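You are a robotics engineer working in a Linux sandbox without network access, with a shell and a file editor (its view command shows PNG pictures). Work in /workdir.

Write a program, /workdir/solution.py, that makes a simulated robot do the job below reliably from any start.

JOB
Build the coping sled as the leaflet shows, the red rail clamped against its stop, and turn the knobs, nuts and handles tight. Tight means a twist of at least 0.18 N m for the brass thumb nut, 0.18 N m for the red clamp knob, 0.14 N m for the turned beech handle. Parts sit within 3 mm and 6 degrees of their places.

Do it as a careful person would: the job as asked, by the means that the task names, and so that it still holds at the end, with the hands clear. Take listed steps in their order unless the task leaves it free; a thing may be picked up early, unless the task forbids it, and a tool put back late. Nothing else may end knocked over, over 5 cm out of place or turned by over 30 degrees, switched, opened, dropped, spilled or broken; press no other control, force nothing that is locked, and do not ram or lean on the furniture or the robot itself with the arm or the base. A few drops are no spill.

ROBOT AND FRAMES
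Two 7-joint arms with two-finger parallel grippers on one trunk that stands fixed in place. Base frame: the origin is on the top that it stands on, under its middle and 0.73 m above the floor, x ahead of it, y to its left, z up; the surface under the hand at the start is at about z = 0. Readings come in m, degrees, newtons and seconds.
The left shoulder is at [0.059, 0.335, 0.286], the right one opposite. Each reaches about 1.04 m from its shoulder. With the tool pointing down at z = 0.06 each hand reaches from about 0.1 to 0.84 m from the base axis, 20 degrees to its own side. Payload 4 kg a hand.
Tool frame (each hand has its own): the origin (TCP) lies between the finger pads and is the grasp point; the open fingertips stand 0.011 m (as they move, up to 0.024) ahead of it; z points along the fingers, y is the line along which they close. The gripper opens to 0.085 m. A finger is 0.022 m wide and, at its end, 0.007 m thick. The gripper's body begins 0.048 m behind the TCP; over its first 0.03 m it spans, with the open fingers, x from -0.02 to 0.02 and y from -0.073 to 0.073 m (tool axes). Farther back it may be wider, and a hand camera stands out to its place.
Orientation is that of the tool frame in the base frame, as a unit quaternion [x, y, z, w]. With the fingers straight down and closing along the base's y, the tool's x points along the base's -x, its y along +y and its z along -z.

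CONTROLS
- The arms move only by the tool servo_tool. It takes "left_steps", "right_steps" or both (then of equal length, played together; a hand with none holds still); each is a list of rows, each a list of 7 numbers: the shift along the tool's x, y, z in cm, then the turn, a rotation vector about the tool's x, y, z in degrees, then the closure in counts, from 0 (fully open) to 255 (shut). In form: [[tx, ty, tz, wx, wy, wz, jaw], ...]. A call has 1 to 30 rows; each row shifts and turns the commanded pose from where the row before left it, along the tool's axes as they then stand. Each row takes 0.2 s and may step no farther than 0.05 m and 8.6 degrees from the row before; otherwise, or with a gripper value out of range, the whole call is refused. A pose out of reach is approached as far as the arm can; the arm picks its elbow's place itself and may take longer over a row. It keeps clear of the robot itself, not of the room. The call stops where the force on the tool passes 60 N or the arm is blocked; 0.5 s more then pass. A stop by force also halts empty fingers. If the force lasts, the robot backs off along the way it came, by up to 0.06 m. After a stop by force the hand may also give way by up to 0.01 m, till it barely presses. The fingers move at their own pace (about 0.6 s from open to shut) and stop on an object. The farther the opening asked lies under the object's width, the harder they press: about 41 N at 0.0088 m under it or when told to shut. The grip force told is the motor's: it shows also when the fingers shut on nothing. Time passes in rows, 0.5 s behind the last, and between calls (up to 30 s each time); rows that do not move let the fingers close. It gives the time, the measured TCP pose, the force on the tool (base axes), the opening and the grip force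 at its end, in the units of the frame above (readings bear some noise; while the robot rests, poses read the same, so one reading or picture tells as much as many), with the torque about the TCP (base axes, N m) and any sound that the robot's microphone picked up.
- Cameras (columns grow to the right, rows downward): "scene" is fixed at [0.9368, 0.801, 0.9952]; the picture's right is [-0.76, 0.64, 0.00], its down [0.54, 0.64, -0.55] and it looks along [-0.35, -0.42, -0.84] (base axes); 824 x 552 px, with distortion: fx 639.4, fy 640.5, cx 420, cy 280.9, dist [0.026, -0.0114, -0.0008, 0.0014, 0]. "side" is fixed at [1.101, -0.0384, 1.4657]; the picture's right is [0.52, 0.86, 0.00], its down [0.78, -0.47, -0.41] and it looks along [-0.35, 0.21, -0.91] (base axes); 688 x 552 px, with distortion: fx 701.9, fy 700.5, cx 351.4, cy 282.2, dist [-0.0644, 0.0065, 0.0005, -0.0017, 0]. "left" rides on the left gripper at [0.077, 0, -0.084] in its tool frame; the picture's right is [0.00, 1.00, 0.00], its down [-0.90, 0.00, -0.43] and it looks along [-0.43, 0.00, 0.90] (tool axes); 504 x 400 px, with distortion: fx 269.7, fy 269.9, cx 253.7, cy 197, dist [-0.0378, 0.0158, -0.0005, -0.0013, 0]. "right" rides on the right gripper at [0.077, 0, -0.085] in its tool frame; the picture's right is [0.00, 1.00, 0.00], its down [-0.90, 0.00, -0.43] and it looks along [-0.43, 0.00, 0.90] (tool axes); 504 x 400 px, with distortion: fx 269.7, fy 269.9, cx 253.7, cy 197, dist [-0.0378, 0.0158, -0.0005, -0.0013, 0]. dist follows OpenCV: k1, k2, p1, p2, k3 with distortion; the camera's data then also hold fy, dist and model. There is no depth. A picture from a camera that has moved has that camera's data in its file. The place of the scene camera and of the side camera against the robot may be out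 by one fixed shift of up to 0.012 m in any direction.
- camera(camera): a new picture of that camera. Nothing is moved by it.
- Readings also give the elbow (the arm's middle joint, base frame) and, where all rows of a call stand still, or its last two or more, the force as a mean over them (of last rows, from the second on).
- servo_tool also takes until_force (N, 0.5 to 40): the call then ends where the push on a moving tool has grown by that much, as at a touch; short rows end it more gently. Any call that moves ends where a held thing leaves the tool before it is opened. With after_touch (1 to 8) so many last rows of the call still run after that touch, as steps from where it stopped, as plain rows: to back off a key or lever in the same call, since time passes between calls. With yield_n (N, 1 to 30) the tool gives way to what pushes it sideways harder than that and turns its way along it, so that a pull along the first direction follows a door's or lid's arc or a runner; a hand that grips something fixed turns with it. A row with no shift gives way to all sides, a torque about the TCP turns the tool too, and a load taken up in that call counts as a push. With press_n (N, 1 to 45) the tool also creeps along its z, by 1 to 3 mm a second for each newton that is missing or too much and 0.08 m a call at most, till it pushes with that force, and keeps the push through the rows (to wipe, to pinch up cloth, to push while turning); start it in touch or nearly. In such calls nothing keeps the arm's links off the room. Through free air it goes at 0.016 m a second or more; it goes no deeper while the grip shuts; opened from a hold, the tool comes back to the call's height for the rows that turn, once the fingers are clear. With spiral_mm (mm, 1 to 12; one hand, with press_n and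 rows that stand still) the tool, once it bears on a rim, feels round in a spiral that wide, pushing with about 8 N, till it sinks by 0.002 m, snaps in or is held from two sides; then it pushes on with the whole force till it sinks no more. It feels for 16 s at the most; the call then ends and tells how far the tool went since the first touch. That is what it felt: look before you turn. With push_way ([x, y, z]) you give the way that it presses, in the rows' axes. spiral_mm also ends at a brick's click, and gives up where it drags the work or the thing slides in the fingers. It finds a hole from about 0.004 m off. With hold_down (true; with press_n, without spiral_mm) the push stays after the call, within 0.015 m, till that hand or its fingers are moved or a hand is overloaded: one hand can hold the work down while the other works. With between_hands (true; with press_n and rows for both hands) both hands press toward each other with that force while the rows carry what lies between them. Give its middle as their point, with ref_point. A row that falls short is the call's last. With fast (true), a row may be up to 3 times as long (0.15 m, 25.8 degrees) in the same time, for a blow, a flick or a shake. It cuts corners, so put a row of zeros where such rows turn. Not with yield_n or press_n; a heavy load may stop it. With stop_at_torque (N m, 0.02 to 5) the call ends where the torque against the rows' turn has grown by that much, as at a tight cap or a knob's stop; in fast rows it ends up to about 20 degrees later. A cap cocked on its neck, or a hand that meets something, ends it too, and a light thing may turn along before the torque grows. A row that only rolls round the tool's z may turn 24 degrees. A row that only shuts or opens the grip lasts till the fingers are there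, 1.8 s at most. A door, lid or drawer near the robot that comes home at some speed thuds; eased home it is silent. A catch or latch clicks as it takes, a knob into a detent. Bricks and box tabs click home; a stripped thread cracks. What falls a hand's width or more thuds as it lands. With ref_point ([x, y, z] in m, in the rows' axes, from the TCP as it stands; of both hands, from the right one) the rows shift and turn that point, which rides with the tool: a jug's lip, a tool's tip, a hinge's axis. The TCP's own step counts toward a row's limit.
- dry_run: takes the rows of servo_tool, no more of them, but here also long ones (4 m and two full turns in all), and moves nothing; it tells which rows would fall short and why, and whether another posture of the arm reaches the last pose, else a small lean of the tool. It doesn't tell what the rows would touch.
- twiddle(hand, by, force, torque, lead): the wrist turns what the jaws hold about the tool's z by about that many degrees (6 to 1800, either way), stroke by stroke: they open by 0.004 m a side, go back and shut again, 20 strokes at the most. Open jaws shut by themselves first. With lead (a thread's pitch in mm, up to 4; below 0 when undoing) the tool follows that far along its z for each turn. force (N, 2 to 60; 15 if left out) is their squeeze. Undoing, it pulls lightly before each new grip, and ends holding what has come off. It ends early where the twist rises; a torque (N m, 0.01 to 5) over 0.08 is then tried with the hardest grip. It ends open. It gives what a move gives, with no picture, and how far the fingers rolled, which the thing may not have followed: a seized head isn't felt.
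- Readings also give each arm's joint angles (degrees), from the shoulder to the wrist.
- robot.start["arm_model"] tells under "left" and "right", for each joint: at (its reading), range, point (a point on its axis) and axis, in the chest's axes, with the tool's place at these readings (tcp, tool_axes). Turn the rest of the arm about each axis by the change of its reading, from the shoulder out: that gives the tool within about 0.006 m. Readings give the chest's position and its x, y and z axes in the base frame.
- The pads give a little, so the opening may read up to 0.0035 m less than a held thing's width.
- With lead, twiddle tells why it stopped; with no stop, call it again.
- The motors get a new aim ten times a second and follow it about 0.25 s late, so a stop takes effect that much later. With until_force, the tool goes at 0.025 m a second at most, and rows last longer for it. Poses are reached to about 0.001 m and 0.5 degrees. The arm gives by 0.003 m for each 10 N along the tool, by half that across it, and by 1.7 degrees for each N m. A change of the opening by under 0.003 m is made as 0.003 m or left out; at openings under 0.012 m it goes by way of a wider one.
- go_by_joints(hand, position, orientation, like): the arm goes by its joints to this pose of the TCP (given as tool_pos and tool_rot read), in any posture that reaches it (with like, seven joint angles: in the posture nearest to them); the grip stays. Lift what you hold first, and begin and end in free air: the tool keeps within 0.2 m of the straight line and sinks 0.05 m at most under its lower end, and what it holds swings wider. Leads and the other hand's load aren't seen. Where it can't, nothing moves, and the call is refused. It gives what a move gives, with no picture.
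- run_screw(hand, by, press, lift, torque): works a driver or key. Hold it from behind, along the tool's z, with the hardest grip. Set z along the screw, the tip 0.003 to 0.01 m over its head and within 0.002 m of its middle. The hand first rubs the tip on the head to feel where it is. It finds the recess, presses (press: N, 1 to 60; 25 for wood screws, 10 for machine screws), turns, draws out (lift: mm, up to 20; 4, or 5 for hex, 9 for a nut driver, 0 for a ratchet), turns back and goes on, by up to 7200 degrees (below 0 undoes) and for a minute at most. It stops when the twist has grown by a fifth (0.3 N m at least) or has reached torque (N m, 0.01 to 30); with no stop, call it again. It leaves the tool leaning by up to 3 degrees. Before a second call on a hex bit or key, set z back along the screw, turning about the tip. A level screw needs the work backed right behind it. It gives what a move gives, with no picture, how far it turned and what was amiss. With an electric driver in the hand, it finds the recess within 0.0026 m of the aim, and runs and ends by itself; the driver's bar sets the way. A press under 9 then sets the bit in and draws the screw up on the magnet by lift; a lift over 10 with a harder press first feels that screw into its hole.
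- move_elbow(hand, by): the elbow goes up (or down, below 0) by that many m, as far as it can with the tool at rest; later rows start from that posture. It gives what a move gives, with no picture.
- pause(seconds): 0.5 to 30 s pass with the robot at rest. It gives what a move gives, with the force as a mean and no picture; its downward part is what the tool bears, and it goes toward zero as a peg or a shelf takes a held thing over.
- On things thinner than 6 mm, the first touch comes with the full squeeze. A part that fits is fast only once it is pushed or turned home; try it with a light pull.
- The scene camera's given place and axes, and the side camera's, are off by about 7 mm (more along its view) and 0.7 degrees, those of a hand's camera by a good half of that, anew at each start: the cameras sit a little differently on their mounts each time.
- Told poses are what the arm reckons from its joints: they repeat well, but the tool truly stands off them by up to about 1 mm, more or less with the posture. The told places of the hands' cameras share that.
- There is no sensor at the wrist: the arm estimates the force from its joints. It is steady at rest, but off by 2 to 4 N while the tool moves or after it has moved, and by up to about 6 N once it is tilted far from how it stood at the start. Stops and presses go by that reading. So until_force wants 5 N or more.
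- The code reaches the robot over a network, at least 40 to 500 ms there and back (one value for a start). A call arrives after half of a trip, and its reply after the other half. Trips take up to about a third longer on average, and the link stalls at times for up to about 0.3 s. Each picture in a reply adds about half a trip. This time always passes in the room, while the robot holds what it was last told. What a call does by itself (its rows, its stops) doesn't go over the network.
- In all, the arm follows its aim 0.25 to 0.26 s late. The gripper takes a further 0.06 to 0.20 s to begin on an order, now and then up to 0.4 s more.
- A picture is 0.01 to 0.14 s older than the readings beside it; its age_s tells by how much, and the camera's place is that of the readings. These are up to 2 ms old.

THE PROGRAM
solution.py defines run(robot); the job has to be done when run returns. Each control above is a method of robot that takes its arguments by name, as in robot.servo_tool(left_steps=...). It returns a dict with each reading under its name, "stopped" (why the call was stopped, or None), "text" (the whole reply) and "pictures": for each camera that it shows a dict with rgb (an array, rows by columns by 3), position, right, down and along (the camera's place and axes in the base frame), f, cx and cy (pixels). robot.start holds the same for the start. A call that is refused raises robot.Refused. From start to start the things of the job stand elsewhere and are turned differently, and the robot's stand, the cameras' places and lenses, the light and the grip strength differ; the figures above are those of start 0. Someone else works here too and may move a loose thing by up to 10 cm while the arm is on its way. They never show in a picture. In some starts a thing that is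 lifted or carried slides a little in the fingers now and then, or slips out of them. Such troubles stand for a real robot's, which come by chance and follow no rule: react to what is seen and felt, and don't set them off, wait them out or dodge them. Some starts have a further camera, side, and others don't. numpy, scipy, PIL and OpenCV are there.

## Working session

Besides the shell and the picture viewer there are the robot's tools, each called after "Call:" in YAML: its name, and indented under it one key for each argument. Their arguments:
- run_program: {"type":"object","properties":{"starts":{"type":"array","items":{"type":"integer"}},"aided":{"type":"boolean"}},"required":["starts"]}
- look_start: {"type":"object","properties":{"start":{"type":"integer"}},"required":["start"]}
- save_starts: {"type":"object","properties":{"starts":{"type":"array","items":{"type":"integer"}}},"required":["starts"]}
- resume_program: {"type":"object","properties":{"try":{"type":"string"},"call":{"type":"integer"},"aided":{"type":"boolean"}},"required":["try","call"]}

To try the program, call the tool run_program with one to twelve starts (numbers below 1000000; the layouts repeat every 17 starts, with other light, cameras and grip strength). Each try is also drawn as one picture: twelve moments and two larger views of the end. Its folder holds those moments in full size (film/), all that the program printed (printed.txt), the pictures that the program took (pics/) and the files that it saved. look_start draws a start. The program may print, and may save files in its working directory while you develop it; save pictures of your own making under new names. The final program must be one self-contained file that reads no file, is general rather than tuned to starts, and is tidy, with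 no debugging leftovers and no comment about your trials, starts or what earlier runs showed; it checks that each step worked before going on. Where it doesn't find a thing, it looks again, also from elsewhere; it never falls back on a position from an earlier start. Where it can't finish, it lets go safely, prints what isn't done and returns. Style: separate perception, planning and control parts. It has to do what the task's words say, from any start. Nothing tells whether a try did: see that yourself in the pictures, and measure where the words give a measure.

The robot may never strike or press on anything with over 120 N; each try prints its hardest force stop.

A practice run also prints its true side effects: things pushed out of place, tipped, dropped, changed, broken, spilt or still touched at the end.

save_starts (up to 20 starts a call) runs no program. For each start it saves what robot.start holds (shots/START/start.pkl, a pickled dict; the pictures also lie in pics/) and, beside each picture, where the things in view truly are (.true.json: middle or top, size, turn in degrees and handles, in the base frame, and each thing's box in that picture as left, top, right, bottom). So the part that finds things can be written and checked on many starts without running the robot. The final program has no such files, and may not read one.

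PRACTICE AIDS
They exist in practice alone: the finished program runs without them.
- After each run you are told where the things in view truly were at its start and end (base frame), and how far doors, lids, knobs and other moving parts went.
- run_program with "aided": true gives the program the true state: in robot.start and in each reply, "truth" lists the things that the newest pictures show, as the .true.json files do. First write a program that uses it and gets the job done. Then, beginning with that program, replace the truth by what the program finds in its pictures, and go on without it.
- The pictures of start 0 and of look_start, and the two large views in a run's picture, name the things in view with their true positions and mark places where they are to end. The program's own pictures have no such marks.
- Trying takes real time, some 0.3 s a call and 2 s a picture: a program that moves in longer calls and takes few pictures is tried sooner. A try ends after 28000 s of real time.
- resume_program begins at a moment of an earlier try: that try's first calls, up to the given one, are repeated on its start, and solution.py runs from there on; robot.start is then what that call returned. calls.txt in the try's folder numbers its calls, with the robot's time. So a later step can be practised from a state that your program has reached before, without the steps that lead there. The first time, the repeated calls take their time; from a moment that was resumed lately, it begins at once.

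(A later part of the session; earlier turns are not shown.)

```bash
cd /workdir; cat src/24_search.py src/26_scene.py
```

```text
def best_views(views, thing, count):
    """The views that show a thing largest and most fully."""
    points = thing.pose(thing.shape.core)
    merit = [view.cells(view.project(points))[2].mean() ** 2 / np.linalg.norm(view.pose.t - thing.pose.t)
             for view in views]
    return [views[k] for k in np.argsort(merit)[::-1][:count] if merit[k] > 0.25 * max(merit) > 0]


def rough_scores(kind, poses, views, blur, rng):
    """How well each of many poses agrees with edges and colour in the views."""
    core = kind.shape.core.astype(np.float32)
    edge_sum, edge_count, colour_sum, colour_count = np.zeros((4, len(poses.t)))
    for view in views:
        camera = view.pose
        turned = (camera.R.T @ poses.R).transpose(0, 2, 1).astype(np.float32)
        origin = camera.local(poses.t)[:, None].astype(np.float32)
        points, tangents, weight = kind.shape.sample(100, rng).outline(-(turned @ origin[:, 0, :, None])[..., 0])
        points, tangents = points @ turned + origin, tangents @ turned
        run = tangents[..., :2] * points[..., 2:] - points[..., :2] * tangents[..., 2:]
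        direction = np.rint(np.arctan2(run[..., 1], run[..., 0]) * (EDGE_DIRECTIONS / np.pi)).astype(np.int32)
        rows, columns, shown = view.cells(view.pixels(points))
        distance = view.edge_distances[direction % EDGE_DIRECTIONS, rows, columns] / np.float32(4 * blur)
        edge_sum += (weight * shown / (1 + distance ** 2)).sum(1)
        edge_count += (weight * (0.3 + 0.7 * shown)).sum(1)
        rows, columns, shown = view.cells(view.pixels(core @ turned + origin))
        colour_sum += (view.colour(kind.colour)[rows, columns] * shown).sum(1) / 255
        colour_count += shown.sum(1)
    colour_weight = 0.2 if kind.colour == "metal" else 0.25 * blur
    return edge_sum / (edge_count + 5) + colour_weight * colour_sum / (colour_count + 5)


def evolve(poses, score, spreads, blurs, rng, families=12, children=14):
    """The best few poses, best first, after the best of a crowd have bred for some generations."""
    for generation, blur in enumerate(blurs):
        scores = score(poses, blur)
        if generation == 0:
            best = np.argsort(-scores)[:families]
        else:
            best = scores.reshape(families, children).argmax(1) + np.arange(families) * children
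        parents = poses[best[np.argsort(-scores[best])]]
        steps = rng.normal(size=(families, children, 6)) * blur @ spreads
        steps[:, 0] = 0
        poses = parents[np.repeat(np.arange(families), children)].nudged(steps.reshape(-1, 6))
    return [parents[k] for k in range(families)]


def resting_poses(kind, spot, ground, count, rng):
    """Random poses in which a thing might rest near a spot."""
    if kind.form == "round":
        tilt = rng.choice([0, 180, 90, kind.lying, -1], count, p=[0.2, 0.1, 0.2, 0.25, 0.25])
        tilt = np.where(tilt < 0, np.degrees(np.arccos(rng.uniform(-1, 1, count))), tilt)
        spin = np.where(np.isin(tilt, (90, kind.lying)), 30, rng.uniform(0, 360, count))
    elif kind.form == "block":
        tilt = rng.choice([0, 90, -1], count, p=[0.6, 0.1, 0.3])
        spin = np.where(tilt == 90, 0, rng.uniform(0, 360, count))
        tilt = np.where(tilt < 0, rng.uniform(0, 25, count), tilt)
    else:
        tilt = spin = np.zeros(count)
    rotations = Rotation.from_euler("ZYZ", np.c_[rng.uniform(0, 360, count), tilt, spin], degrees=True).as_matrix()
    shifts = np.c_[spot[:2] + rng.normal(0, 0.002 + 0.12 * kind.shape.radius, (count, 2)), np.zeros(count)]
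    if kind.form != "board":
        under = ground.height(shifts + rng.normal(0, 0.003, (count, 3)))
        shifts -= (rotations @ kind.shape.solids[0].centre) * (1, 1, 0)
        shifts[:, 2] = under - (kind.shape.corners @ rotations[:, 2].T).min(0)
        shifts[:, 2] += (rng.random(count) < 0.3) * rng.uniform(0, 0.012, count)
        shifts[:, 2] -= ~np.isin(tilt, (0, 90, 180)) * rng.random(count) * under.clip(0, 0.009)
    return Pose(rotations, shifts)


def same_pose(kind, a, b, shift, degrees):
    axis = 2 if kind.form == "round" else 1
    apart = angle_between(a.R[:, axis], b.R[:, axis])
    if kind.either_way_up:
        apart = min(apart, 180 - apart)
    return np.linalg.norm(a.t - b.t) < shift and apart < degrees


def neighbours(thing, things):
    return [other for other in things if other is not thing and
            np.linalg.norm(other.pose.t - thing.pose.t) < other.shape.radius + thing.shape.radius + 0.06]


def find_near(name, spot, views, known, ground, rng, effort=1):
    """The best fitting pose of a kind of thing near a spot: a crowd of poses evolves, and its best are fitted."""
    kind = KINDS[name]
    guess = Thing(name, kind.shape, Pose(t=spot))
    views, others, size = best_views(views, guess, 5), neighbours(guess, known), kind.shape.radius
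    if len(views) < 2:
        return guess
    free = np.array([0, 0, 1, 1, 1, 0] if kind.form == "board" else [0.6, 0.6, 1, 1, 1, 0.7])
    crowd = evolve(resting_poses(kind, spot, ground, 900 * effort, rng),
                   lambda poses, blur: rough_scores(kind, poses, views, blur, rng),
                   np.diag(free * 0.0005 * np.repeat([1 / size, 1], 3)),
                   (8, 8, 5, 4, 3, 2, 2, 1.5) if size > 0.055 else (4, 3, 3, 2, 2, 1.5, 1.5), rng, 12 * effort)
    starts = []
    for pose in crowd:
        if len(starts) < 2 + effort and not any(same_pose(kind, pose, other, 0.004, 20) for other in starts):
            starts.append(pose)
    if kind.form == "board":
        starts += [starts[0].turned(UP, yaw) for yaw in (90, 180, 270)]
    found = [fit(guess.at(pose), views, others, on_bench(pose) if kind.form == "board" else None,
                 (8, 5, 3, 2, 1.5) if size > 0.055 else (3, 2, 2, 1.5)) for pose in starts]
    best = max(found, key=lambda thing: judge(thing, views, others))
    if kind.form == "round" and not kind.either_way_up:
        centre = kind.shape.solids[0].centre * (name != "handle")
        flipped = fit(best.at(best.pose @ Pose(turn(EAST, 180), 2 * centre)), views, others, None, (3, 2, 2, 1.5))
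        best = max((best, flipped), key=lambda thing: judge(thing, views, others))
    if kind.either_way_up and best.pose.tilt > 90:
        best.pose = best.pose.turned(NORTH, 180)
    return best


def find_level(guess, shifts, degrees, views, others, rng):
    """A board by its outline alone, anywhere within so far (along x and y) and so many degrees of a guess."""
    steps = rng.uniform(-1, 1, (6000, 6)) * (0, 0, np.radians(degrees), *shifts, 0)
    crowd = evolve(guess.pose.nudged(steps), lambda poses, blur: rough_scores(guess.kind, poses, views, blur, rng),
                   np.diag([0, 0, 0.004, 0.0015, 0.0015, 0]), (6, 5, 4, 4, 3, 3, 2, 2, 1.5), rng, 30, 20)
    found = [fit(guess.at(pose), views, others, on_bench(pose)) for pose in [guess.pose] + crowd[:5]]
    return max(found, key=lambda thing: judge(thing, views, others))


def likely_spots(name, views, known, ground, area, by_colour):
    """Places in the area where the views agree on the thing's colour, or on edges, that no known thing explains."""
    kind = KINDS[name]
    step = 0.006 if kind.form == "board" else 0.003
    grid = np.stack(np.meshgrid(np.arange(*area[0], step), np.arange(*area[1], step), [0.0], indexing="ij"), -1)[:, :, 0]
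    extent = np.ptp(kind.shape.solids[0].corners, axis=0)
    heights = {0.008} if kind.form == "board" else {min(extent) / 2, kind.height / 2 + kind.shape.solids[0].centre[2]}
    if name in ("washer", "visor", "pillar"):
        heights.add(kind.height + 0.008 * (name != "pillar"))
    floor = ground.height(grid)
    points = grid + (floor + np.array(sorted(heights))[:, None, None])[..., None] * UP
    total, seen = np.zeros((2,) + points.shape[:-1])
    for view in views:
        explained = np.zeros(view.size, bool)
        for thing in known:
            plate = thing.kind.form == "board" and thing.name != "leaflet" and kind.form != "board"
            explained |= view.silhouette(thing.pose, thing.shape.solids[int(plate):], 2)
        signs = view.colour(kind.colour) / 255 if by_colour else view.edge_distances.min(0) < 14
        rows, columns, shown = view.cells(view.project(points))
        weight = (shown & ~explained[rows, columns]) * 0.08 / ((points - view.pose.t) ** 2).sum(-1)
        total += weight * signs[rows, columns]
        seen += weight
    blur = 0.28 * np.sqrt(extent[0] * extent[1]) / step
    merit = np.max([cv2.GaussianBlur(share, (0, 0), blur) for share in total / (seen + 0.7)], axis=0)
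    peaks = np.argwhere((merit == ndimage.maximum_filter(merit, 7)) & (merit > 0.03))
    return [grid[cell] + UP * (floor[cell] + 0.012) for cell in sorted(map(tuple, peaks), key=lambda c: -merit[c])]


def promising(name, spots, views, ground, rng):
    """The spots in the order of a quick trial of poses at each."""
    kind = KINDS[name]

    def trial(spot):
        close = best_views(views, Thing(name, kind.shape, Pose(t=spot)), 4)
        return rough_scores(kind, resting_poses(kind, spot, ground, 400, rng), close, 2.5, rng).max()

    return sorted(spots, key=trial, reverse=True)


def overlaps(thing, other):
    """Whether two finds claim the same space."""
    return any((b.distance(a.pose(a.shape.core)) < 0).mean() > 0.25 for a, b in ((thing, other), (other, thing)))


def find_all(name, wanted, views, known, ground, area, rng, thorough):
    """Up to so many things of one kind in the area, besides the known ones. Only a thorough search gives weak finds."""
    kind, found = KINDS[name], []
    spots = likely_spots(name, views, known, ground, area, True)[:12 if thorough else wanted + 3]
    if thorough:
        spots += likely_spots(name, views, known, ground, area, False)[:30]
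        spots = promising(name, spots, views, ground, rng)[:wanted + 5]
    for spot in spots:
        clear = [thing for thing in found if thing.score > kind.clear_score]
        if len(clear) >= wanted:
            break
        if any(thing.distance(spot[None])[0] < 0.004 for thing in clear):
            continue
        thing = find_near(name, spot, views, known, ground, rng, 2 if thorough else 1)
        if thing.score > kind.clear_score - 0.15 * thorough and not any(overlaps(thing, other) for other in known):
            if all(thing.score > other.score for other in found if overlaps(thing, other)):
                found = [other for other in found if not overlaps(thing, other)] + [thing]
    return sorted(found, key=lambda thing: -thing.score)[:wanted]


def find_boards(views, area, rng):
    """The base and the two mats, each at the likeliest of the places that have its colour."""
    boards, bench = [], Relief([])
    for name in ("base", "pin mat", "block mat"):
        found = [find_near(name, spot, views, boards, bench, rng)
                 for spot in likely_spots(name, views, boards, bench, area, True)[:3]]
        found = [thing for thing in found if thing.score > 0.2 and not any(overlaps(thing, b) for b in boards)]
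        boards += sorted(found, key=lambda thing: -thing.score)[:1]
    return boards


BENCH_AREA = ((0.30, 0.78), (-0.37, 0.80))
BEYOND = Thing("the rest of the bench", Shape().add_block((100, 850), (-600, -380), (0, 60))
               .add_block((100, 400), (-600, -560), (0, 280)), Pose())


SEEN = 0.36  # a thing that scores less where it should be is not there


class Scene:
    """What is known of the things on the bench."""

    def __init__(self):
        self.things = []
        self.rng = np.random.default_rng(0)

    def named(self, *names):
        return [thing for thing in self.things if thing.name in names]

    def besides(self, thing):
        return [other for other in self.things if other is not thing]

    @property
    def base(self):
        return self.named("base")[0]

    @property
    def boards(self):
        return self.named("base", "pin mat", "block mat")

    @property
    def loose(self):
        return [thing for thing in self.things if thing.kind.form != "board" and not thing.on_base]

    def missing(self, load=None):
        held = [load.name] if load else []
        counts = {name: kind.count - len(self.named(name)) - held.count(name) for name, kind in KINDS.items()}
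        return {name: count for name, count in counts.items() if count > 0}

    def relief(self, without=None):
        return Relief(self.besides(without) + [BEYOND])

    def ground(self):
        """What a loose thing may lie on."""
        return Relief(self.boards + [t for t in self.things if t.on_base and t.kind.form == "block"], True)

    def learn(self, views):
        """Calibrates the cameras on the first views of the bench and finds everything in them."""
        mounts = list({id(view.mount): view.mount for view in views}.values())
        for mount in mounts:
            own = [view for view in views if view.mount is mount]
            align_with_fingers(own[:6])
            mount.cast = colour_cast(own)
        for reaches in ((6, 5, 4, 3, 2), (3, 2)):
            self.things = find_boards(views, BENCH_AREA, self.rng)
            adjust(views, {board: on_bench(board.pose) for board in self.things}, self.things, reaches, mounts)
        behind = Thing("leaflet", KINDS["leaflet"].shape, Pose(t=(BENCH_AREA[0][0] + 0.05, 0.15, 0)))
        self.things.append(find_level(behind, (0.1, 0.35), 25, views, self.things, self.rng))
        self.search(views, BENCH_AREA)
        priors = {board: on_bench(board.pose) for board in self.boards}
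        adjust(views, priors | {part: near(part.pose, 10, 0.02) for part in self.loose}, self.things, (2, 1.5), mounts)
        self.settle(self.loose)

    def search(self, views, area, load=None):
        """Looks in the views for the parts that are missing: first for plain cases, then thoroughly."""
        for thorough in (False, True):
            for name, count in self.missing(load).items():
                if KINDS[name].form != "board":
                    known = self.things + [view.load for view in views if view.load]
                    self.things += find_all(name, count, views, known, self.ground(), area, self.rng, thorough)

    def settle(self, parts):
        """Sets parts that were seen to stand all but upright, or all but on the ground, exactly so."""
        ground = self.ground()
        for part in parts:
            upright = UP * np.sign(part.pose.axis[2])
            if angle_between(part.pose.axis, upright) < (4 if part.kind.form == "round" else 1.5):
                part.pose = Pose(swing(part.pose.axis, upright) @ part.pose.R, part.pose.t)
                above = part.corners[:, 2].min() - ground.height(part.pose.t)
                if abs(above) < 0.0015:
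                    part.pose = part.pose.shifted(-above * UP)

    def carry_along(self):
        for thing in self.things:
            if thing.on_base:
                thing.pose = self.base.pose @ thing.on_base

    def watch(self, views, part=None, prior=None):
        """Follows the base and one part in new views, and finds where the arm truly stood for them.
        Tells whether both are where they were thought to be."""
        base, before = self.base, self.base.pose
        showing = [view for view in views if shown_share(base, view, []) > 0.2]
        base.pose = fit(base, showing, self.besides(base), on_bench(before, 2, 0.004), (9, 6, 4)).pose
        self.carry_along()
        priors = {board: on_bench(board.pose, 0.1, 0.0003) for board in self.boards}
        priors[base] = on_bench(base.pose, 1, 0.002)
        if part:
            part.pose = fit(part, views, neighbours(part, self.things), prior, (7, 5, 3)).pose
            priors[part] = prior
        adjust(views, priors, self.things, (3, 2, 2, 1.5))
        self.carry_along()
        if showing:
            judge(base, showing, self.besides(base))
        if part:
            judge(part, views, neighbours(part, self.things))
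        return (not showing or base.score > SEEN) and (not part or part.score > SEEN)

    def review(self, views, area, load=None):
        """Checks all that new views show, and looks in the area for whatever is no longer where it was."""
        for board in self.boards:
            showing = [view for view in views if shown_share(board, view, []) > 0.3]
            if len(showing) > 1:
                board.pose = find_level(board, (0.12, 0.12), 35, showing, [], self.rng).pose
        self.carry_along()
        adjust(views, {board: on_bench(board.pose, 1, 0.002) for board in self.boards}, self.things, (3, 2, 1.5))
        self.carry_along()
        for part in self.loose:
            others = neighbours(part, self.things)
            showing = [view for view in best_views(views, part, 5) if shown_share(part, view, others) > 0.6]
            if len(showing) > 1:
                seen = fit(part, showing, others, near(part.pose, 10, 0.01))
                judge(seen, showing, others)
                part.pose, part.score = seen.pose, seen.score
                if seen.score < part.kind.clear_score - 0.05:
                    self.things.remove(part)
        self.search(views, area, load)
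        self.settle(self.loose)
```

```bash
cd /workdir; cat src/30_routes.py src/32_grips.py src/34_plans.py
```

```text
# ======================================================================================================================
# Planning
# ======================================================================================================================

SHOULDERS = {"left": np.array([0.06, 0.33, 0.286]), "right": np.array([0.06, -0.33, 0.286])}
UPPER_ARM, FOREARM, WRIST = 0.4208, 0.3143, 0.3095
ROLL_LIMIT = 155  # degrees that the last joint may be planned to turn either way
ROW_SHIFT, ROW_TURN = 0.045, 8.3  # the longest step of a row
CARRY_HEIGHT = 0.095  # over every part that stands on a mat


class Posture:
    """How an arm stands, elbow up, for a tool pose or an array of them."""

    def __init__(self, hand, tool):
        self.shoulder, self.tool, self.wrist = SHOULDERS[hand], tool, tool.t - WRIST * tool.axis
        self.reach = np.linalg.norm(self.wrist - self.shoulder, axis=-1)
        along = unit(self.wrist - self.shoulder)
        side = unit(np.cross(UP, along))
        cosine = ((UPPER_ARM ** 2 + self.reach ** 2 - FOREARM ** 2) / (2 * UPPER_ARM * self.reach)).clip(-1, 1)[..., None]
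        self.elbow = self.shoulder + UPPER_ARM * (cosine * along + np.sqrt(1 - cosine ** 2) * np.cross(along, side))
        forearm = unit(self.wrist - self.elbow)
        hinge = unit(np.cross(forearm, tool.axis))
        self.twist = signed_angle(side, hinge, forearm)
        self.bend = angle_between(forearm, tool.axis)
        self.roll = signed_angle(hinge, tool.R[..., 1] * -1, tool.axis)

    def strain(self, roll=None):
        """0 for an easy posture, 1 at the limit of reach or of a joint."""
        roll = self.roll if roll is None else roll
        return np.max([(self.reach - 0.67) / 0.053, (0.34 - self.reach) / 0.08, (25 - self.bend) / 13,
                       (self.bend - 97) / 15, (np.abs(self.twist) - 70) / 50,
                       (np.abs(roll) - ROLL_LIMIT + 40) / 40], axis=0).clip(0)

    def lift(self, relief):
        """How far the arm's links have to rise to clear the things."""
        joints = (self.tool.t - 0.25 * self.tool.axis, self.wrist, self.elbow, self.shoulder)
        points = np.concatenate([np.linspace(a, b, 8, axis=-2) for a, b in zip(joints, joints[1:])], axis=-2)
        return (relief.ball_height(points, 7) - points[..., 2]).max(-1)


def sweep(start, end, full_turns=0, shift=ROW_SHIFT):
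    """Poses a row apart along a straight line, the tool's axis swinging the shortest way while it rolls."""
    tipped = swing(start.axis, end.axis)
    tip = Rotation.from_matrix(tipped).as_rotvec()
    roll = np.radians(heading((tipped @ start.R).T @ end.R[:, 0]) + 360 * full_turns)
    rows = max(np.linalg.norm(end.t - start.t) / shift, np.degrees(np.hypot(np.linalg.norm(tip), roll)) / ROW_TURN)
    shares = np.linspace(0, 1, int(rows) + 2)[1:, None]
    return Pose(Rotation.from_rotvec(shares * tip).as_matrix() @ start.R @
                Rotation.from_rotvec(shares * roll * UP).as_matrix(), start.t + shares * (end.t - start.t))


def path_strain(hand, path, roll):
    posture = Posture(hand, path)
    return posture.strain(np.unwrap(np.r_[roll, posture.roll], period=360)[1:]).max()


def route(hand, start, end, roll):
    """The easiest way between two tool poses for an arm whose last joint stands at roll: straight, or by way of an
    upright pose."""
    middle = (start.t + end.t) / 2
    upright = pointing_down(middle, heading(middle - SHOULDERS[hand]))
    paths = [sweep(start, end, turns) for turns in (0, -1, 1)]
    paths += [stacked([sweep(start, upright, first), sweep(upright, end, second)])
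              for first, second in itertools.product((0, -1, 1), repeat=2)]
    return min(paths, key=lambda path: max(path_strain(hand, path, roll), 0.8) + 0.005 * len(path.t))


def clear_heights(hand, path, relief, load):
    """How high the TCP has to be at each pose for the hand, the arm and the load to pass over everything."""
    points = np.vstack([group[::3] for group, _ in hand_points(0.06)] + ([load.pose(load.shape.skin)] if load else []))
    points = points @ path.R.swapaxes(-1, -2) + path.t[:, None]
    lift = np.max([relief.lift(points, 25, 0.012), CARRY_HEIGHT - points[..., 2].min(-1),
                   Posture(hand, path).lift(relief)], axis=0)
    return path.t[:, 2] + lift


def raised(pose, height):
    """The pose, lifted to this height if it is lower."""
    return pose.shifted(np.maximum(height - pose.t[..., 2], 0)[..., None] * UP)


def flight(hand, start, end, roll, relief, load):
    """Poses from over the start to over the end, as low as is clear of everything."""
    start, end = raised(start, 0.11), raised(end, 0.11)
    path = stacked([start, route(hand, start, end, roll)])
    return raised(path, ndimage.maximum_filter1d(clear_heights(hand, path, relief, load), 3))


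MOST_TILT, MOST_SLOPE = 63, 24  # degrees: of the fingers from upright, of the line between them from level
MOST_CROSSING = 0.65  # how far a hand may go from its shoulder toward the other arm's side
TAKE_ROOM = ((0.008, 4, 0.0), (0.005, 2, 0.3), (0.003, 1, 0.9))  # gap beside each pad, margin round it (mm), cost
LEAVE_ROOM = ((0.004, 4, 0.0), (0.003, 2, 0.3), (0.002, 1, 0.9))


@dataclass
class Goal:
    """Where a part may be set down: any of these poses, each at its cost."""
    poses: Pose
    drop: float = 0.0
    costs: np.ndarray = 0.0
    place: Place = None  # none for a rest on the way

    @property
    def screwed(self):
        return bool(self.place and self.place.pitch)


@dataclass
class Move:
    """One taking and setting down of a part."""
    cost: float
    hand: str
    part: Thing
    start: Pose  # the part's pose
    grip: Pose  # the tool's pose in the part's frame
    width: float
    take_gap: float
    goal: Goal
    end: Pose
    leave_gap: float
    drop: float


def alike(kind, pose):
    """The poses in which a part fills the same space as in this one."""
    if kind.lobes == 24 and 5 < pose.tilt < 175:
        pose = pose.turned(UP, signed_angle(pose.R[:, 0], np.cross(UP, pose.axis), pose.axis))
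    ends = [pose, pose.turned(EAST, 180)] if kind.either_way_up else [pose]
    return stacked([end.turned(UP, 360 * k / kind.lobes) for end in ends for k in range(kind.lobes)])


def width_across(kind, across):
    return round(np.ptp(kind.shape.corners[:, across]), 4)


@functools.lru_cache(None)
def grips(name, across, lean):
    """Ways to pinch a part across one of its axes with the fingers leaning so far: its width there, and the tool's
    poses in the part's frame with their costs."""
    frame, width = swing(NORTH, np.eye(3)[across]), width_across(KINDS[name], across)
    corners = KINDS[name].shape.corners @ frame
    sides = [corners[side * corners[:, 1] > width / 2 - 0.0004] for side in (-1, 1)]
    left, _, low = np.max([side.min(0) for side in sides], axis=0)
    right, _, high = np.min([side.max(0) for side in sides], axis=0)
    face = np.array(list(itertools.product(np.linspace(left, right, int((right - left) / 0.003) + 1), [0],
                                           np.linspace(low, high, 12))))
    step, count = (0.006, min(int(right / 0.006), 9)) if right > 0.015 else (0.0025, 5)
    tips = np.array(list(itertools.product(step * np.arange(-count, count + 1), [0],
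                                           np.arange(max(low - 0.009, high - 0.03), high + 0.008, 0.00125))))
    R = turn(NORTH, lean) @ turn(EAST, 180)
    sideways, _, ahead = np.moveaxis((face - tips[:, None]) @ R, -1, 0)
    covered = (np.min([PAD[0] / 2 - np.abs(sideways), -ahead, ahead + PAD[2]], axis=0) / 0.002).clip(0, 1) + 1e-9
    hold = covered.mean(1) * (high - low) * max((right - left) / PAD[0], 1)
    ideal = min(high - low, 0.014)
    aside, depth, middle = ((covered * value).sum(1) / covered.sum(1) for value in (sideways, -ahead, face[:, 0]))
    costs = 1.5 * (1 - hold / ideal).clip(0) + 20 * np.abs(aside) + 8 * depth + 150 * middle ** 2
    firm = hold > max(0.35 * ideal, 0.002)
    places = (tips[firm] - fingertip(width) * R[:, 2]) @ frame.T
    return width, Pose(np.tile(frame @ R, (len(places), 1, 1)), places), costs[firm]


def needed_lift(relief, tools, width, margin):
    """For tool poses that differ by small shifts: how far each has to rise for the hand to clear the things."""
    lift = np.full(len(tools.t), -1.0)
    low, high = tools.t.min(0), tools.t.max(0)
    spread = 30 * int(np.ceil(((high - low)[:2].max() / 2 / MM + 10) / 30))
    for points, more in hand_points(round(width, 4)):
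        points, gap = points @ tools.R[0].T, (1 + more) * MM
        points = points[relief.height(points + (low + high) / 2, spread) + gap > points[:, 2] + low[2]]
        if len(points):
            lift = np.maximum(lift, relief.lift(tools.t[:, None] + points, margin + more, gap))
    return lift


def arm_costs(hand, tools, relief, tilt_weight, roll_ahead=0):
    """What it costs an arm to stand at each tool pose and to hover over it; infinite where it can't."""
    low, high = Posture(hand, tools), Posture(hand, raised(tools, 0.15))
    strain = np.max([low.strain(), high.strain(), low.strain(low.roll + roll_ahead)], axis=0)
    tilt, slope = 180 - tools.tilt, np.abs(90 - angle_between(tools.R[..., 1], UP))
    costs = strain ** 2 + tilt_weight * (tilt / 45) ** 2 + (slope / 25) ** 2 + np.abs(low.roll) / 1500
    own_side = np.all([(spot[..., 1] - SHOULDERS[hand][1]) * np.sign(-SHOULDERS[hand][1]) < MOST_CROSSING
                       for spot in (tools.t, low.wrist)], axis=0)
    possible = own_side & (strain < 1) & (tilt < MOST_TILT) & (slope < MOST_SLOPE) & (low.lift(relief) < 0)
    return np.where(possible, costs, np.inf)


def best_ends(poses, pose_costs, tools, costs, width, reliefs, rooms, drop):
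    """For each grip (a tool pose in the part's frame, with its cost so far): the cheapest of the part's poses in
    which the hand has room, as its cost, its index, the gap to open by and the height to let go at."""
    best = np.full((4, len(costs)), np.inf)
    shut_relief, open_relief = reliefs
    for index in np.argsort(pose_costs):
        for gap, margin, room_cost in rooms:
            cost = costs + pose_costs[index] + room_cost
            tried = np.flatnonzero((cost < best[0]) & (cost < best[0].min() + 1.2))
            if len(tried) and width + 2 * gap <= FULL_OPENING + 0.001:
                placed = poses[index] @ tools[tried]
                lift = np.maximum(needed_lift(shut_relief, placed, width, margin),
                                  needed_lift(open_relief, placed, width + 2 * gap, margin)).clip(0)
                cost = np.where(lift <= drop, cost[tried] + 60 * lift, np.inf)
                better = cost < best[0, tried]
                best[:, tried[better]] = np.array(np.broadcast_arrays(cost, index, gap, lift))[:, better]
    return best


def best_move(thing, goal, around, with_it, limit=np.inf):
    """The cheapest way under the limit to take a part and set it at a goal, given the relief without and with it."""
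    kind, starts, options = thing.kind, alike(thing.kind, thing.pose), []
    axes = [across for across in range(kind.lobes == 24, 3) if width_across(kind, across) < FULL_OPENING - 0.006]
    for across, lean in itertools.product(axes, [0] if goal.screwed else range(-180, 180, 15)):
        width, tools, costs = grips(thing.name, across, lean)
        costs = costs + 1.5 * (across == 2)
        if goal.screwed:
            on_axis = (np.hypot(*tools.t[:, :2].T) < 1e-6) & (across == 1)
            tools, costs = tools[on_axis], costs[on_axis]
        for hand in SHOULDERS if len(costs) else ():
            typical = tools[costs.argmin()]
            taking = arm_costs(hand, starts @ typical, with_it, 0.6)
            setting = arm_costs(hand, goal.poses @ typical, around, 1.0, 150 * goal.screwed) + goal.costs
            options.append((costs.min() + taking.min() + setting.min(), hand, width, tools, costs, taking, setting))
    found = None
    for least, hand, width, tools, costs, taking, setting in sorted(options, key=lambda option: option[0]):
        if least >= limit:
            break
        take = best_ends(starts, taking, tools, costs, width, (around, with_it), TAKE_ROOM, 0)
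        leave = best_ends(goal.poses, setting, tools, take[0], width, (around, around), LEAVE_ROOM, goal.drop)
        for k in np.argsort(leave[0])[:20]:
            if leave[0, k] < limit:
                start, end = starts[int(take[1, k])], goal.poses[int(leave[1, k])]
                if np.isfinite(arm_costs(hand, stacked([start, end]) @ tools[k], around, 0)).all():
                    limit = leave[0, k]
                    found = Move(limit, hand, thing, start, tools[k], width, take[2, k], goal, end, *leave[2:, k])
    return found


def place_goal(place, base):
    kind = KINDS[place.name]
    count = 24 if kind.form == "round" else 2
    poses = stacked([(base.pose @ place.pose).turned(UP, 360 * k / count) for k in range(count)])
    return Goal(poses, place.drop * MM, place=place)


def free_spots(thing, scene, relief, away):
    """A few flat, roomy spots within both the mats' span and the left arm's reach, and their costs."""
    mats = np.vstack([mat.corners for mat in scene.named("pin mat", "block mat")])
    xs = np.arange(mats[:, 0].min() + 0.03, mats[:, 0].max() - 0.05, 0.008)
    ys = np.arange(mats[:, 1].min(), mats[:, 1].max() + 0.06, 0.008)
    spots = np.array(list(itertools.product(xs, ys, [0.0])))
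    spots[:, 2] = relief.height(spots)
    distance = np.linalg.norm(spots - thing.pose.t, axis=1)
    costs = sum(8 * (relief.height(spots, margin) - spots[:, 2]).clip(0, 0.03) for margin in (30, 45, 60, 90))
    costs = costs + 1.5 * distance + 3 * (0.5 - spots[:, 0]).clip(0) + 8 * (spots[:, 0] - 0.62).clip(0)
    costs += 30 * (np.linalg.norm((spots - SHOULDERS["left"])[:, :2], axis=1) - 0.64).clip(0)
    usable = (spots[:, 2] < (MAT_TOP + 0.5) * MM) & (distance > away)
    return spots[usable], costs[usable]


def rest_goal(thing, tilt, scene, relief, away=0.0):
    """Poses in which a part can be set down at a tilt on free ground, to be taken anew."""
    kind = thing.kind
    spins = (0, 90, 180, 270) if 0 < tilt < 180 else (0,)
    turns = [turn(UP, yaw) @ turn(NORTH, tilt) @ turn(UP, spin) for yaw in range(0, 360, 30) for spin in spins]
    spots, spot_costs = free_spots(thing, scene, relief, away)
    footprint = np.vstack([kind.shape.skin, kind.shape.skin + 0.008 * unit(kind.shape.skin)])
    poses, costs, chosen = [], [], []
    for k in np.argsort(spot_costs):
        if len(chosen) < 4 and all(np.linalg.norm(spots[k] - other) > 0.04 for other in chosen):
            level = [R for R in turns if np.ptp(relief.height(spots[k] + footprint @ R.T)) < 0.0005]
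            chosen += [spots[k]] * (len(level) > len(turns) / 4)
            poses += [Pose(R, spots[k] - UP * (kind.shape.corners @ R[2]).min()) for R in level]
            costs += [spot_costs[k]] * len(level)
    poses = stacked(poses)
    if tilt == 0:
        return Goal(poses, 0.001, np.array(costs))
    from_top = Pose([turn(UP, heading(axis)) @ turn(NORTH, 225) for axis in poses.axis], poses.t)
    return Goal(poses, 0.011, costs + 2 * arm_costs("left", from_top, relief, 0))


def plan_for(thing, place, scene, limit):
    """The next move that brings a part toward its place: straight there, or to a rest from which that is easier."""
    around, with_it, kind = scene.relief(thing), scene.relief(), thing.kind
    found = None
    if not place.pitch or thing.pose.tilt < 8:
        found = best_move(thing, place_goal(place, scene.base), around, with_it, limit)
    rests = [(0, 1.5)] if thing.name != "peg" else []
    rests += [(tilt, 6.0) for tilt in {kind.lying, 90} if kind.form == "round"]
    for tilt, still_to_do in rests:
        still_to_do += thing.rests * (abs(thing.pose.tilt - tilt) < 35)
        limit = found.cost if found else limit
        if still_to_do + 0.5 < limit:
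            goal = rest_goal(thing, tilt, scene, around)
            found = best_move(thing, replace(goal, costs=goal.costs + still_to_do), around, with_it, limit) or found
    return found


def plan(place, scene):
    found = None
    for thing in scene.loose:
        if thing.name == place.name:
            found = plan_for(thing, place, scene, found.cost if found else np.inf) or found
    return found


def looks_at(spot, hand):
    """Upright tool poses from which a hand's camera sees a spot from different sides."""
    poses = [pointing_down(spot * (1, 1, 0) + turn(UP, yaw) @ (aside, 0, 0.17), yaw)
             for yaw, aside in ((90, 0.04), (0, 0.01), (-90, 0.04), (180, -0.03))]
    return [pose for pose in poses if Posture(hand, pose).strain() < 0.95 and pose.t[0] > BENCH_AREA[0][0] + 0.1]
```

```bash
cd /workdir; cat src/40_arm.py src/50_job.py dev/debug.py build.py
```

```text
# ======================================================================================================================
# Control
# ======================================================================================================================

SQUEEZE = 0.012  # how far under a part's width the jaws are told to close
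GIVE = 0.0003  # how far the arm gives along the tool for each newton


class Mishap(Exception):
    """Something isn't as the plan took it to be; the spot tells where to look."""

    def __init__(self, what, spot):
        super().__init__(what)
        self.spot = spot


class Arm:
    """One arm with its hand and its camera. Its poses are given in the frame that the scene is known in."""

    def __init__(self, robot, hand):
        self.robot, self.hand, self.reply = robot, hand, robot.start
        self.mount = None
        self.correction = Pose()  # from the pose that the arm tells to where its last picture showed it to be
        self.opening = FULL_OPENING
        self.load = None  # the part that it holds, with its pose in the tool's frame
        self.parked = False

    def reading(self, name):
        return np.array(self.reply[f"{self.hand}_{name}"], float)

    @property
    def told(self):
        return Pose(Rotation.from_quat(self.reading("tool_rot")).as_matrix(), self.reading("tool_pos"))

    @property
    def pose(self):
        return self.correction @ self.told

    @property
    def width(self):
        return float(self.reading("width"))

    @property
    def roll(self):
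        return self.reading("joint angles")[6] * (1 if self.hand == "left" else -1)

    def look(self):
        picture = self.robot.camera(camera=self.hand)["pictures"][self.hand]
        self.mount = self.mount or Mount(self.told.inverse() @ camera_pose(picture))
        return View(picture, self.mount, round(self.width, 4), self.load)

    def stand_by(self, view):
        """Takes over where a view that was just fitted shows the tool to be."""
        self.correction = view.tool @ self.told.inverse()

    def play(self, steps, **options):
        """Plays steps (shift in metres, turn in degrees) with the present opening; tells whether they were stopped."""
        jaw = int(np.clip(round(255 * (1 - self.opening / FULL_OPENING)), 0, 255))
        rows = [[*(100 * np.array(step[:3], float)).tolist(), *map(float, step[3:]), jaw] for step in steps]
        for first in range(0, len(rows), 30):
            self.reply = self.robot.servo_tool(**{f"{self.hand}_steps": rows[first:first + 30]}, **options)
            if self.load and self.width < self.opening + SQUEEZE / 3:
                name, self.load = self.load.name, None
                raise Mishap(f"the {name} slipped out", self.pose.t)
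            if self.reply["stopped"]:
                dbg('   stop:', self.reply["stopped"][:90], self.reading("contact_force"), self.reading("torque"))  #DEBUG
                return True
        return False

    def follow(self, path, **options):
        """Goes through the poses, a row or more to each, and comes to rest."""
        steps, here = [], self.pose
        for k in range(len(path.t)):
            leg = sweep(here, path[k], shift=0.049)
            for j in range(len(leg.t)):
                step, here = here.inverse() @ leg[j], leg[j]
                steps.append(np.r_[step.t, Rotation.from_matrix(step.R).as_rotvec(degrees=True)])
        return self.play(steps + [np.zeros(6)], **options)

    def glide(self, target):
        return self.follow(sweep(self.pose, target, shift=0.03))

    def settle(self, target, within=0.0003):
        """Moves to a pose close by and corrects what the joints' friction leaves."""
        for _ in range(3):
            miss = target.step_from(self.pose)
            if np.linalg.norm(miss[3:]) < within and np.linalg.norm(miss[:3]) < 8 * within:
                break
            self.glide(target)

    def feel(self, target, force, gently=False):
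        """Goes straight down to a pose unless something is in the way; gives the height that is left."""
        for _ in range(3):
            before, start = self.reading("contact_force"), self.pose
            path = sweep(start, target, shift=0.002 if gently else 0.005 if start.t[2] - target.t[2] < 0.13 else 0.01)
            stopped = self.follow(path, until_force=force)
            moved = np.linalg.norm(self.pose.t - start.t)
            if not stopped or moved < 0.001 or np.linalg.norm(self.reading("contact_force") - before) > force / 2:
                break
        return self.pose.t[2] - target.t[2]

    def rise(self, by):
        self.glide(self.pose.shifted(by * UP))

    def open(self, opening):
        self.load, self.opening = None, min(opening, FULL_OPENING)
        self.play([np.zeros(6)])

    def shut_on(self, width):
        """Grips; tells whether something of this width is between the pads."""
        self.opening = max(width - SQUEEZE, 0)
        self.play([np.zeros(6)] * 2)
        return -0.004 < self.width - width < 0.0028

    def lift_elbow(self):
        """Brings the elbow back over the arm after rolls have swung it aside."""
        if np.linalg.norm(self.reading("elbow") - Posture(self.hand, self.pose).elbow) > 0.12:
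            try:
                self.reply = self.robot.move_elbow(hand=self.hand, by=0.3)
            except self.robot.Refused:
                pass

    def twist(self, degrees, pace, pitch, press, torque):
        """Rolls the hand along a thread, pressing, so many degrees a row; tells whether the torque stopped it."""
        count = int(np.ceil(degrees / pace))
        rows = [(0, 0, pitch * degrees / 360 / count, 0, 0, degrees / count)] * count
        self.play([(0, 0, press * GIVE, 0, 0, 0)] * 1) if press else None
        return self.play(rows, stop_at_torque=torque)


# ======================================================================================================================
# The job
# ======================================================================================================================

SURVEY = {  # x, y and the camera's side, for upright looks from 0.21 m up that cover the bench ahead of the leaflet
    "right": [(0.47, -0.03, 90), (0.62, -0.03, 90), (0.60, -0.10, 0), (0.46, -0.12, 0), (0.47, -0.2, -90),
              (0.62, -0.2, -90)],
    "left": [(0.47, 0.62, 90), (0.64, 0.62, 90), (0.66, 0.52, 0), (0.48, 0.52, 0), (0.47, 0.44, -90),
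             (0.64, 0.44, -90), (0.55, 0.15, -90), (0.60, 0.19, 0), (0.55, 0.25, 90)],
}
PARKED = {"left": pointing_down((0.5, 0.64, 0.24), 30), "right": pointing_down((0.5, -0.45, 0.24), -15)}
HOVER = 0.004  # over the top of a stud
FEELERS = [(0, 0, 0), (0, 0, 0), (1, 0, 0), (-1, 0, 0), (0, 1, 1), (0, -1, -1), (2, 0, -1), (-2, 0, 1)]
TIGHT = 0.38  # N m: twice what is asked, since the arm feels it only to within 0.1


class Job:
    def __init__(self, robot):
        self.scene = Scene()
        self.arms = {hand: Arm(robot, hand) for hand in SHOULDERS}
        self.done = {}  # the parts that are built in, by their places

    def hover(self, arm, target):
        """Takes a hand over a tool pose, with the other hand out of the way."""
        for other in self.arms.values():
            if other is not arm and not other.parked:
                self.fly(other, PARKED[other.hand])
                other.parked = True
        arm.parked = False
        self.fly(arm, target)

    def fly(self, arm, target):
        path = flight(arm.hand, arm.pose, target, arm.roll, self.scene.relief(), arm.load)
        if path.t[0, 2] - arm.pose.t[2] > 0.005:
            arm.glide(path[0])
        arm.follow(path[1:])
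        arm.lift_elbow()
        miss = path[-1].step_from(arm.pose)
        dbg(f'   fly {arm.hand} rows {len(path.t)} z {path.t[:,2].max():.3f} miss {np.linalg.norm(miss[3:])*1000:.1f} {np.degrees(np.linalg.norm(miss[:3])):.1f} j {arm.reading("joint angles").round()[3:]}', level=2)  #DEBUG
        if np.linalg.norm(miss[3:]) > 0.012 or np.linalg.norm(miss[:3]) > 0.05:
            dbg(f'   FLY MISS {np.linalg.norm(miss[3:])*1000:.1f} {np.degrees(np.linalg.norm(miss[:3])):.1f} j {arm.reading("joint angles").round()}', arm.reply["text"][-300:])  #DEBUG
            arm.follow(route(arm.hand, arm.pose, path[-1], arm.roll))

    def views_from(self, arm, poses):
        views = []
        for pose in poses:
            self.hover(arm, pose)
            views.append(arm.look())
        return views

    def survey(self, shift=(0, 0)):
        views = []
        for hand, looks in SURVEY.items():
            self.arms[hand].opening = FULL_OPENING
            views += self.views_from(self.arms[hand], [pointing_down((x + shift[0], y + shift[1], 0.21), yaw)
                                                       for x, y, yaw in looks])
        return views

    def look_round(self, spot):
        """Looks at a spot from several sides and brings the scene up to date there."""
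        holding = [arm for arm in self.arms.values() if arm.load]
        arm = max(holding or self.arms.values(), key=lambda arm: len(looks_at(spot, arm.hand)) - 0.5 * arm.parked)
        if not arm.load:
            arm.opening = FULL_OPENING
        views = self.views_from(arm, looks_at(spot, arm.hand))
        area = [np.clip(spot[k] + np.array([-0.2, 0.2]), *BENCH_AREA[k]) for k in (0, 1)]
        self.scene.review(views, area, arm.load)
        dbg_views('round', views, self.scene.things)  #DEBUG
        dbg('   looked round', spot.round(3), 'missing', self.scene.missing(arm.load))  #DEBUG

    def watch(self, arm, part=None, prior=None):
        """One look from where the hand is, at the base, at a part and at what the hand holds."""
        view = arm.look()
        before = [self.scene.base.pose, part and part.pose, arm.load and arm.load.pose]  #DEBUG
        if arm.load:
            view.held = arm.load = fit_in_hand(arm.load, view)
        as_thought = self.scene.watch([view], part, prior)
        arm.stand_by(view)
        dbg_watch(self.scene, arm, view, part, before)  #DEBUG
        return as_thought

    def take(self, move):
        """Picks a part up; tells whether it lay as the move was planned for."""
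        arm, part = self.arms[move.hand], move.part
        planned, start = part.pose, part.pose.inverse() @ move.start
        arm.opening = min(move.width + 2 * move.take_gap, FULL_OPENING)
        self.hover(arm, move.start @ move.grip)
        if not self.watch(arm, part, resting(part)):
            raise Mishap(f"the {part.name} isn't where it was", planned.t)
        self.scene.settle([part])
        if not same_pose(part.kind, part.pose, planned, 0.002, 4):
            return False
        target = part.pose @ start @ move.grip
        arm.glide(raised(target, arm.pose.t[2]))
        if arm.feel(target, 8) > 0.003:
            raise Mishap(f"something is in the way of the {part.name}", part.pose.t)
        arm.settle(target)
        if not arm.shut_on(move.width):
            dbg('   width', arm.width, move.width)  #DEBUG
            arm.open(move.width + 2 * move.take_gap)
            raise Mishap(f"the {part.name} isn't gripped", part.pose.t)
        held = arm.pose.inverse() @ part.pose @ start
        dbg(f'   gripped w {arm.width*1000:.1f}/{move.width*1000:.1f} F {arm.reading("grasp_force")} off {((held.t-move.grip.inverse().t)*1000).round(1)}', level=2)  #DEBUG
        arm.load = part.at(Pose(move.grip.R.T, held.t * (1, 0, 1) + move.grip.inverse().t * NORTH))
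        self.scene.things.remove(part)
        return True

    def let_go(self, arm, move):
        """Opens the hand and lifts it away; gives the part, where it was left."""
        part = arm.load.at(arm.pose @ arm.load.pose)
        arm.open(move.width + 2 * move.leave_gap)
        self.scene.things.append(part)
        self.fly(arm, arm.pose)
        return part

    def rest(self, move):
        """Sets the held part down on free ground."""
        arm = self.arms[move.hand]
        self.hover(arm, move.end @ move.grip)
        self.watch(arm)
        target = move.end.shifted((move.drop or -0.001) * UP) @ arm.load.pose.inverse()
        arm.glide(raised(target, arm.pose.t[2]))
        arm.feel(target.shifted(0.006 * UP), 6)
        arm.feel(target, 5, gently=True)
        part = self.let_go(arm, move)
        part.pose, part.rests = move.end, part.rests + 1
        if not self.watch(arm, part, resting(part)) or part.pose.tilt > 10:
            self.look_round(move.end.t)
        self.scene.settle([part])

    def insert(self, move):
        """Lowers the held part into its place; gives the tool's pose for the part's seat."""
        arm, place = self.arms[move.hand], move.goal.place
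        on_base = place.pose.turned(UP, heading(self.planned_base.R.T @ move.end.R[:, 0]) - place.yaw)

        def seat():
            return self.scene.base.pose @ on_base @ arm.load.pose.inverse()

        self.hover(arm, seat())
        if not self.watch(arm):
            self.look_round(self.scene.base.pose.t)
            self.hover(arm, seat())
            self.watch(arm)
        height = place.travel * MM + HOVER
        depth = place.travel * MM - 0.0025 if place.pitch else move.drop or -0.001
        arm.glide(raised(seat(), arm.pose.t[2]))
        arm.feel(seat().shifted(height * UP), 8)
        for along, across, yaw in FEELERS:
            self.watch(arm)
            aim = seat().nudged(np.r_[0, 0, 0.006 * yaw, turn(UP, heading(arm.pose.R[:, 1])) @ (across, along, 0) * MM])
            arm.settle(aim.shifted(height * UP))
            dbg(f'   aim miss {((arm.pose.t-aim.t)[:2]*1000).round(2)} {np.degrees(aim.step_from(arm.pose)[:3]).round(2)}', level=2)  #DEBUG
            entered = max(height - HOVER - 0.004, depth)
            left = arm.feel(aim.shifted(entered * UP), 6, gently=True)
            if left < 0.002 and entered > depth:
                arm.feel(aim.shifted(depth * UP), 7)
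            above = arm.pose.t[2] - seat().t[2]
            dbg(f'   in: above {above*1000:.1f} (depth {depth*1000:.1f} travel {place.travel}) side {((arm.pose.t-seat().t)[:2]*1000).round(1)} F {arm.reading("contact_force")}')  #DEBUG
            if above < max(depth, 0) + 0.002:
                return seat()
            height = min(above, place.travel * MM) + HOVER
            arm.glide(aim.shifted(height * UP))
        return None

    def screw(self, move, seat):
        """Screws the held part down stroke by stroke and tightens it; tells whether it is tight on its seat."""
        arm, pitch = self.arms[move.hand], move.goal.place.pitch * MM
        load = arm.load
        for stroke in range(18):
            degrees = min(300, 140 - arm.roll) if stroke == 0 else 300
            closing = arm.pose.t[2] - seat.t[2] < pitch + 0.001
            press = 16 if closing else 5
            z0 = arm.pose.t[2]  #DEBUG
            stopped = arm.twist(degrees, 5 if closing else 20, pitch, press, TIGHT)
            here = arm.pose
            dbg(f'   stroke {stroke} {degrees:.0f} above {(z0-seat.t[2])*1000:.1f}->{(here.t[2]-seat.t[2])*1000:.1f} side {((here.t-seat.t)[:2]*1000).round(1)} F {arm.reading("contact_force")} Tz {arm.reading("torque")[2]} j7 {arm.roll} w {arm.width}', level=2)  #DEBUG
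            if stopped:
                for _ in range(5):
                    if arm.reading("torque")[2] < TIGHT and arm.roll < 165:
                        arm.play([(0, 0, 0, 0, 0, 3), np.zeros(6)])
                        dbg(f'   top up Tz {arm.reading("torque")[2]} F {arm.reading("contact_force")}', level=2)  #DEBUG
            torque = arm.reading("torque")[2]
            arm.play([(0, 0, -press * GIVE, 0, 0, 0)])
            if torque >= TIGHT:
                dbg(f'   tight {torque} after {stroke+1} strokes above {(here.t[2]-seat.t[2])*1000:.1f}')  #DEBUG
                return here.t[2] - seat.t[2] < 0.0025
            arm.open(move.width + 0.012)
            back = 60 * int((arm.roll + 150) / 60 / 0.85) if stroke == 0 or stopped else 300
            arm.play([(0, 0, 0, 0, 0, -20)] * (back // 20))
            if stroke == 0:
                arm.lift_elbow()
            arm.settle(Pose(seat.R @ turn(UP, heading(seat.R.T @ here.R[:, 0]) - back), here.t), 0.0005)
            if not arm.shut_on(move.width):
                arm.open(move.width + 0.012)
                raise Mishap(f"the {load.name} came off its stud", seat.t)
            arm.load = load
        return False

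    def build_in(self, move):
        """Sets the held part into its place and checks that it sits there."""
        arm, place = self.arms[move.hand], move.goal.place
        seat = self.insert(move)
        if seat and place.pitch:
            seat = self.screw(move, seat)
        part = self.let_go(arm, move)
        on_base = self.scene.base.pose.inverse() @ part.pose
        part.on_base = Pose(swing(on_base.axis, UP) @ on_base.R, place.pose.t)
        self.scene.carry_along()
        seen = self.watch(arm, part, near(part.pose, (2, 2, 10), 0.003))
        on_base = self.scene.base.pose.inverse() @ part.pose
        part.on_base = on_base
        self.done[place] = part

    def fill(self, place):
        for _ in range(10):
            try:
                move = plan(place, self.scene)
                if not move:
                    dbg('   NO PLAN')  #DEBUG
                    return False
                dbg_move(self, move)  #DEBUG
                self.planned_base = self.scene.base.pose
                if self.take(move):
                    if not move.goal.place:
                        self.rest(move)
                    else:
                        self.build_in(move)
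                        return True
            except Mishap as mishap:
                print(f"Looking again: {mishap}.")
                self.look_round(mishap.spot)
        return False

    def build(self):
        if not dbg_resume(self):  #DEBUG
          self.scene.learn(self.survey())
        for place in LEAFLET:
            if not dbg_step(self, place): continue  #DEBUG
            if not self.fill(place):
                break
        for arm in self.arms.values():
            self.fly(arm, PARKED[arm.hand])


def run(robot):
    Job(robot).build()
# appended to the dev build only
import pickle, os, json, sys, time
CFG=json.load(open('/workdir/dev/cfg.json'))
_T0=time.time(); _LOG=open('log.txt','w'); _N=[0]; _JOB=[None]
def dbg(*a,level=1):
    msg=' '.join(str(x) for x in a)
    _LOG.write(msg+'\n'); _LOG.flush()
    if level<=CFG.get('print',0): print(msg,flush=True)
def _clock(job): return max(a.reply['clock'] for a in job.arms.values())
def _overlay(view,things,others,scale=2):
    im=cv2.resize(np.clip(view.smooth,0,255).astype(np.uint8),None,fx=scale,fy=scale,interpolation=cv2.INTER_CUBIC)
    for t in things:
        e=find_edges(t,view,[o for o in others if o is not t] if not getattr(t,'_held',0) else [],2)
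        uv=(view.project(e.points)+0.5)*scale-0.5
        good=e.clearness*np.exp(-e.offsets**2/2)
        for (u,v),g in zip(uv,good): cv2.circle(im,(int(round(u*8)),int(round(v*8))),8,(0,255,0) if g>0.4 else (255,0,255),-1,cv2.LINE_AA,3)
    return im
def dbg_views(tag,views,things,others=None):
    for v in views:
        _N[0]+=1
        cv2.imwrite(f'v{_N[0]:03d}_{tag}.jpg',_overlay(v,things,things if others is None else others)[...,::-1],[1,85])
def _d(a,b,R=np.eye(3)):
    s=a.step_from(b); return f'{(s[3:]*1000).round(1)} {np.degrees(s[:3]).round(1)}'
def dbg_watch(scene,arm,view,part,before):
    msg=f'   w{_N[0]+1:03d} base {scene.base.score:.2f} {_d(scene.base.pose,before[0])} slack {((view.tool.t-arm.told.t)*1000).round(1)}'
    things=[scene.base]
    if part: msg+=f' | {part.name} {part.score:.2f} {_d(part.pose,before[1])}'; things.append(part)
    if arm.load:
        msg+=f' | held {arm.load.score:.2f} {_d(arm.load.pose,before[2])}'; l=view.load; l._held=1; things.append(l)
    dbg(msg,level=2); dbg_views('watch',[view],things,scene.things)
def dbg_move(job,m):
    tk=m.start@m.grip; en=m.end@m.grip
    dbg(f'  t={_clock(job):.0f} move {m.part.name} {m.part.pose.t.round(3)} tilt {m.part.pose.tilt:.0f} sc {m.part.score:.2f} {m.hand} c{m.cost:.1f} tilts {180-tk.tilt:.0f}/{180-en.tilt:.0f} w{m.width*1000:.0f} gaps {m.take_gap*1000:.0f}/{m.leave_gap*1000:.0f} drop {m.drop*1000:.0f} -> {"place" if m.goal.place else "rest %.0f %s"%(m.end.tilt,m.end.t.round(3))}')
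_P=lambda p:None if p is None else (p.R,p.t)
_U=lambda p:None if p is None else Pose(*p)
def dbg_step(job,place):
    k=LEAFLET.index(place)
    if place in job.done: return False
    if k>=CFG.get('stop',99): return False
    st=dict(k=k,things=[(t.name,_P(t.pose),t.score,_P(t.on_base),t.rests,[LEAFLET.index(p) for p,q in job.done.items() if q is t]) for t in job.scene.things],
        arms={h:(_P(a.mount.told),_P(a.mount.error),a.mount.cast,_P(a.correction),a.opening,a.parked) for h,a in job.arms.items()},clock=_clock(job))
    pickle.dump(st,open(f'state{k:02d}.pkl','wb'))
    dbg(f'STEP {k} {place.name} clock {_clock(job)} real {time.time()-_T0:.0f} cpu {time.process_time():.0f}')
    return True
def dbg_resume(job):
    _JOB[0]=job
    r=job.arms['left'].robot.start
    if r['clock']<1: return False
    import glob
    best=None
    for f in glob.glob(f"/workdir/runs/{CFG.get('resume','*')}/state*.pkl"):
        st=pickle.load(open(f,'rb'))
        if st['clock']<r['clock']+0.3 and (best is None or st['clock']>best['clock']): best=st
    dbg('resume at',r['clock'],'from state',best['k'],best['clock'],level=0)
    for n,p,sc,ob,rests,pl in best['things']:
        t=Thing(n,KINDS[n].shape,_U(p),sc,_U(ob),rests); job.scene.things.append(t)
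        for k in pl: job.done[LEAFLET[k]]=t
    for h,(told,err,cast,cor,op,parked) in best['arms'].items():
        a=job.arms[h]; a.mount=Mount(_U(told),_U(err),cast); a.correction=_U(cor); a.opening=op; a.parked=parked
    return True
import glob,sys,re
dev=len(sys.argv)>1
s=''.join(open(f).read() for f in sorted(glob.glob('/workdir/src/*.py')))
if dev: s+='\n\n'+open('/workdir/dev/debug.py').read()
else:
    s=''.join(l for l in s.splitlines(True) if not l.rstrip().endswith('#DEBUG'))
    s=s.replace('\n          self.','\n        self.')
compile(s,'solution.py','exec')
open('/workdir/solution.py','w').write(s); print(len(s.splitlines()),'lines')
```

```bash
cd /workdir; python3 build.py dev; cat dev/cfg.json
```

```text
2027 lines
{"print":0,"stop":6}
```

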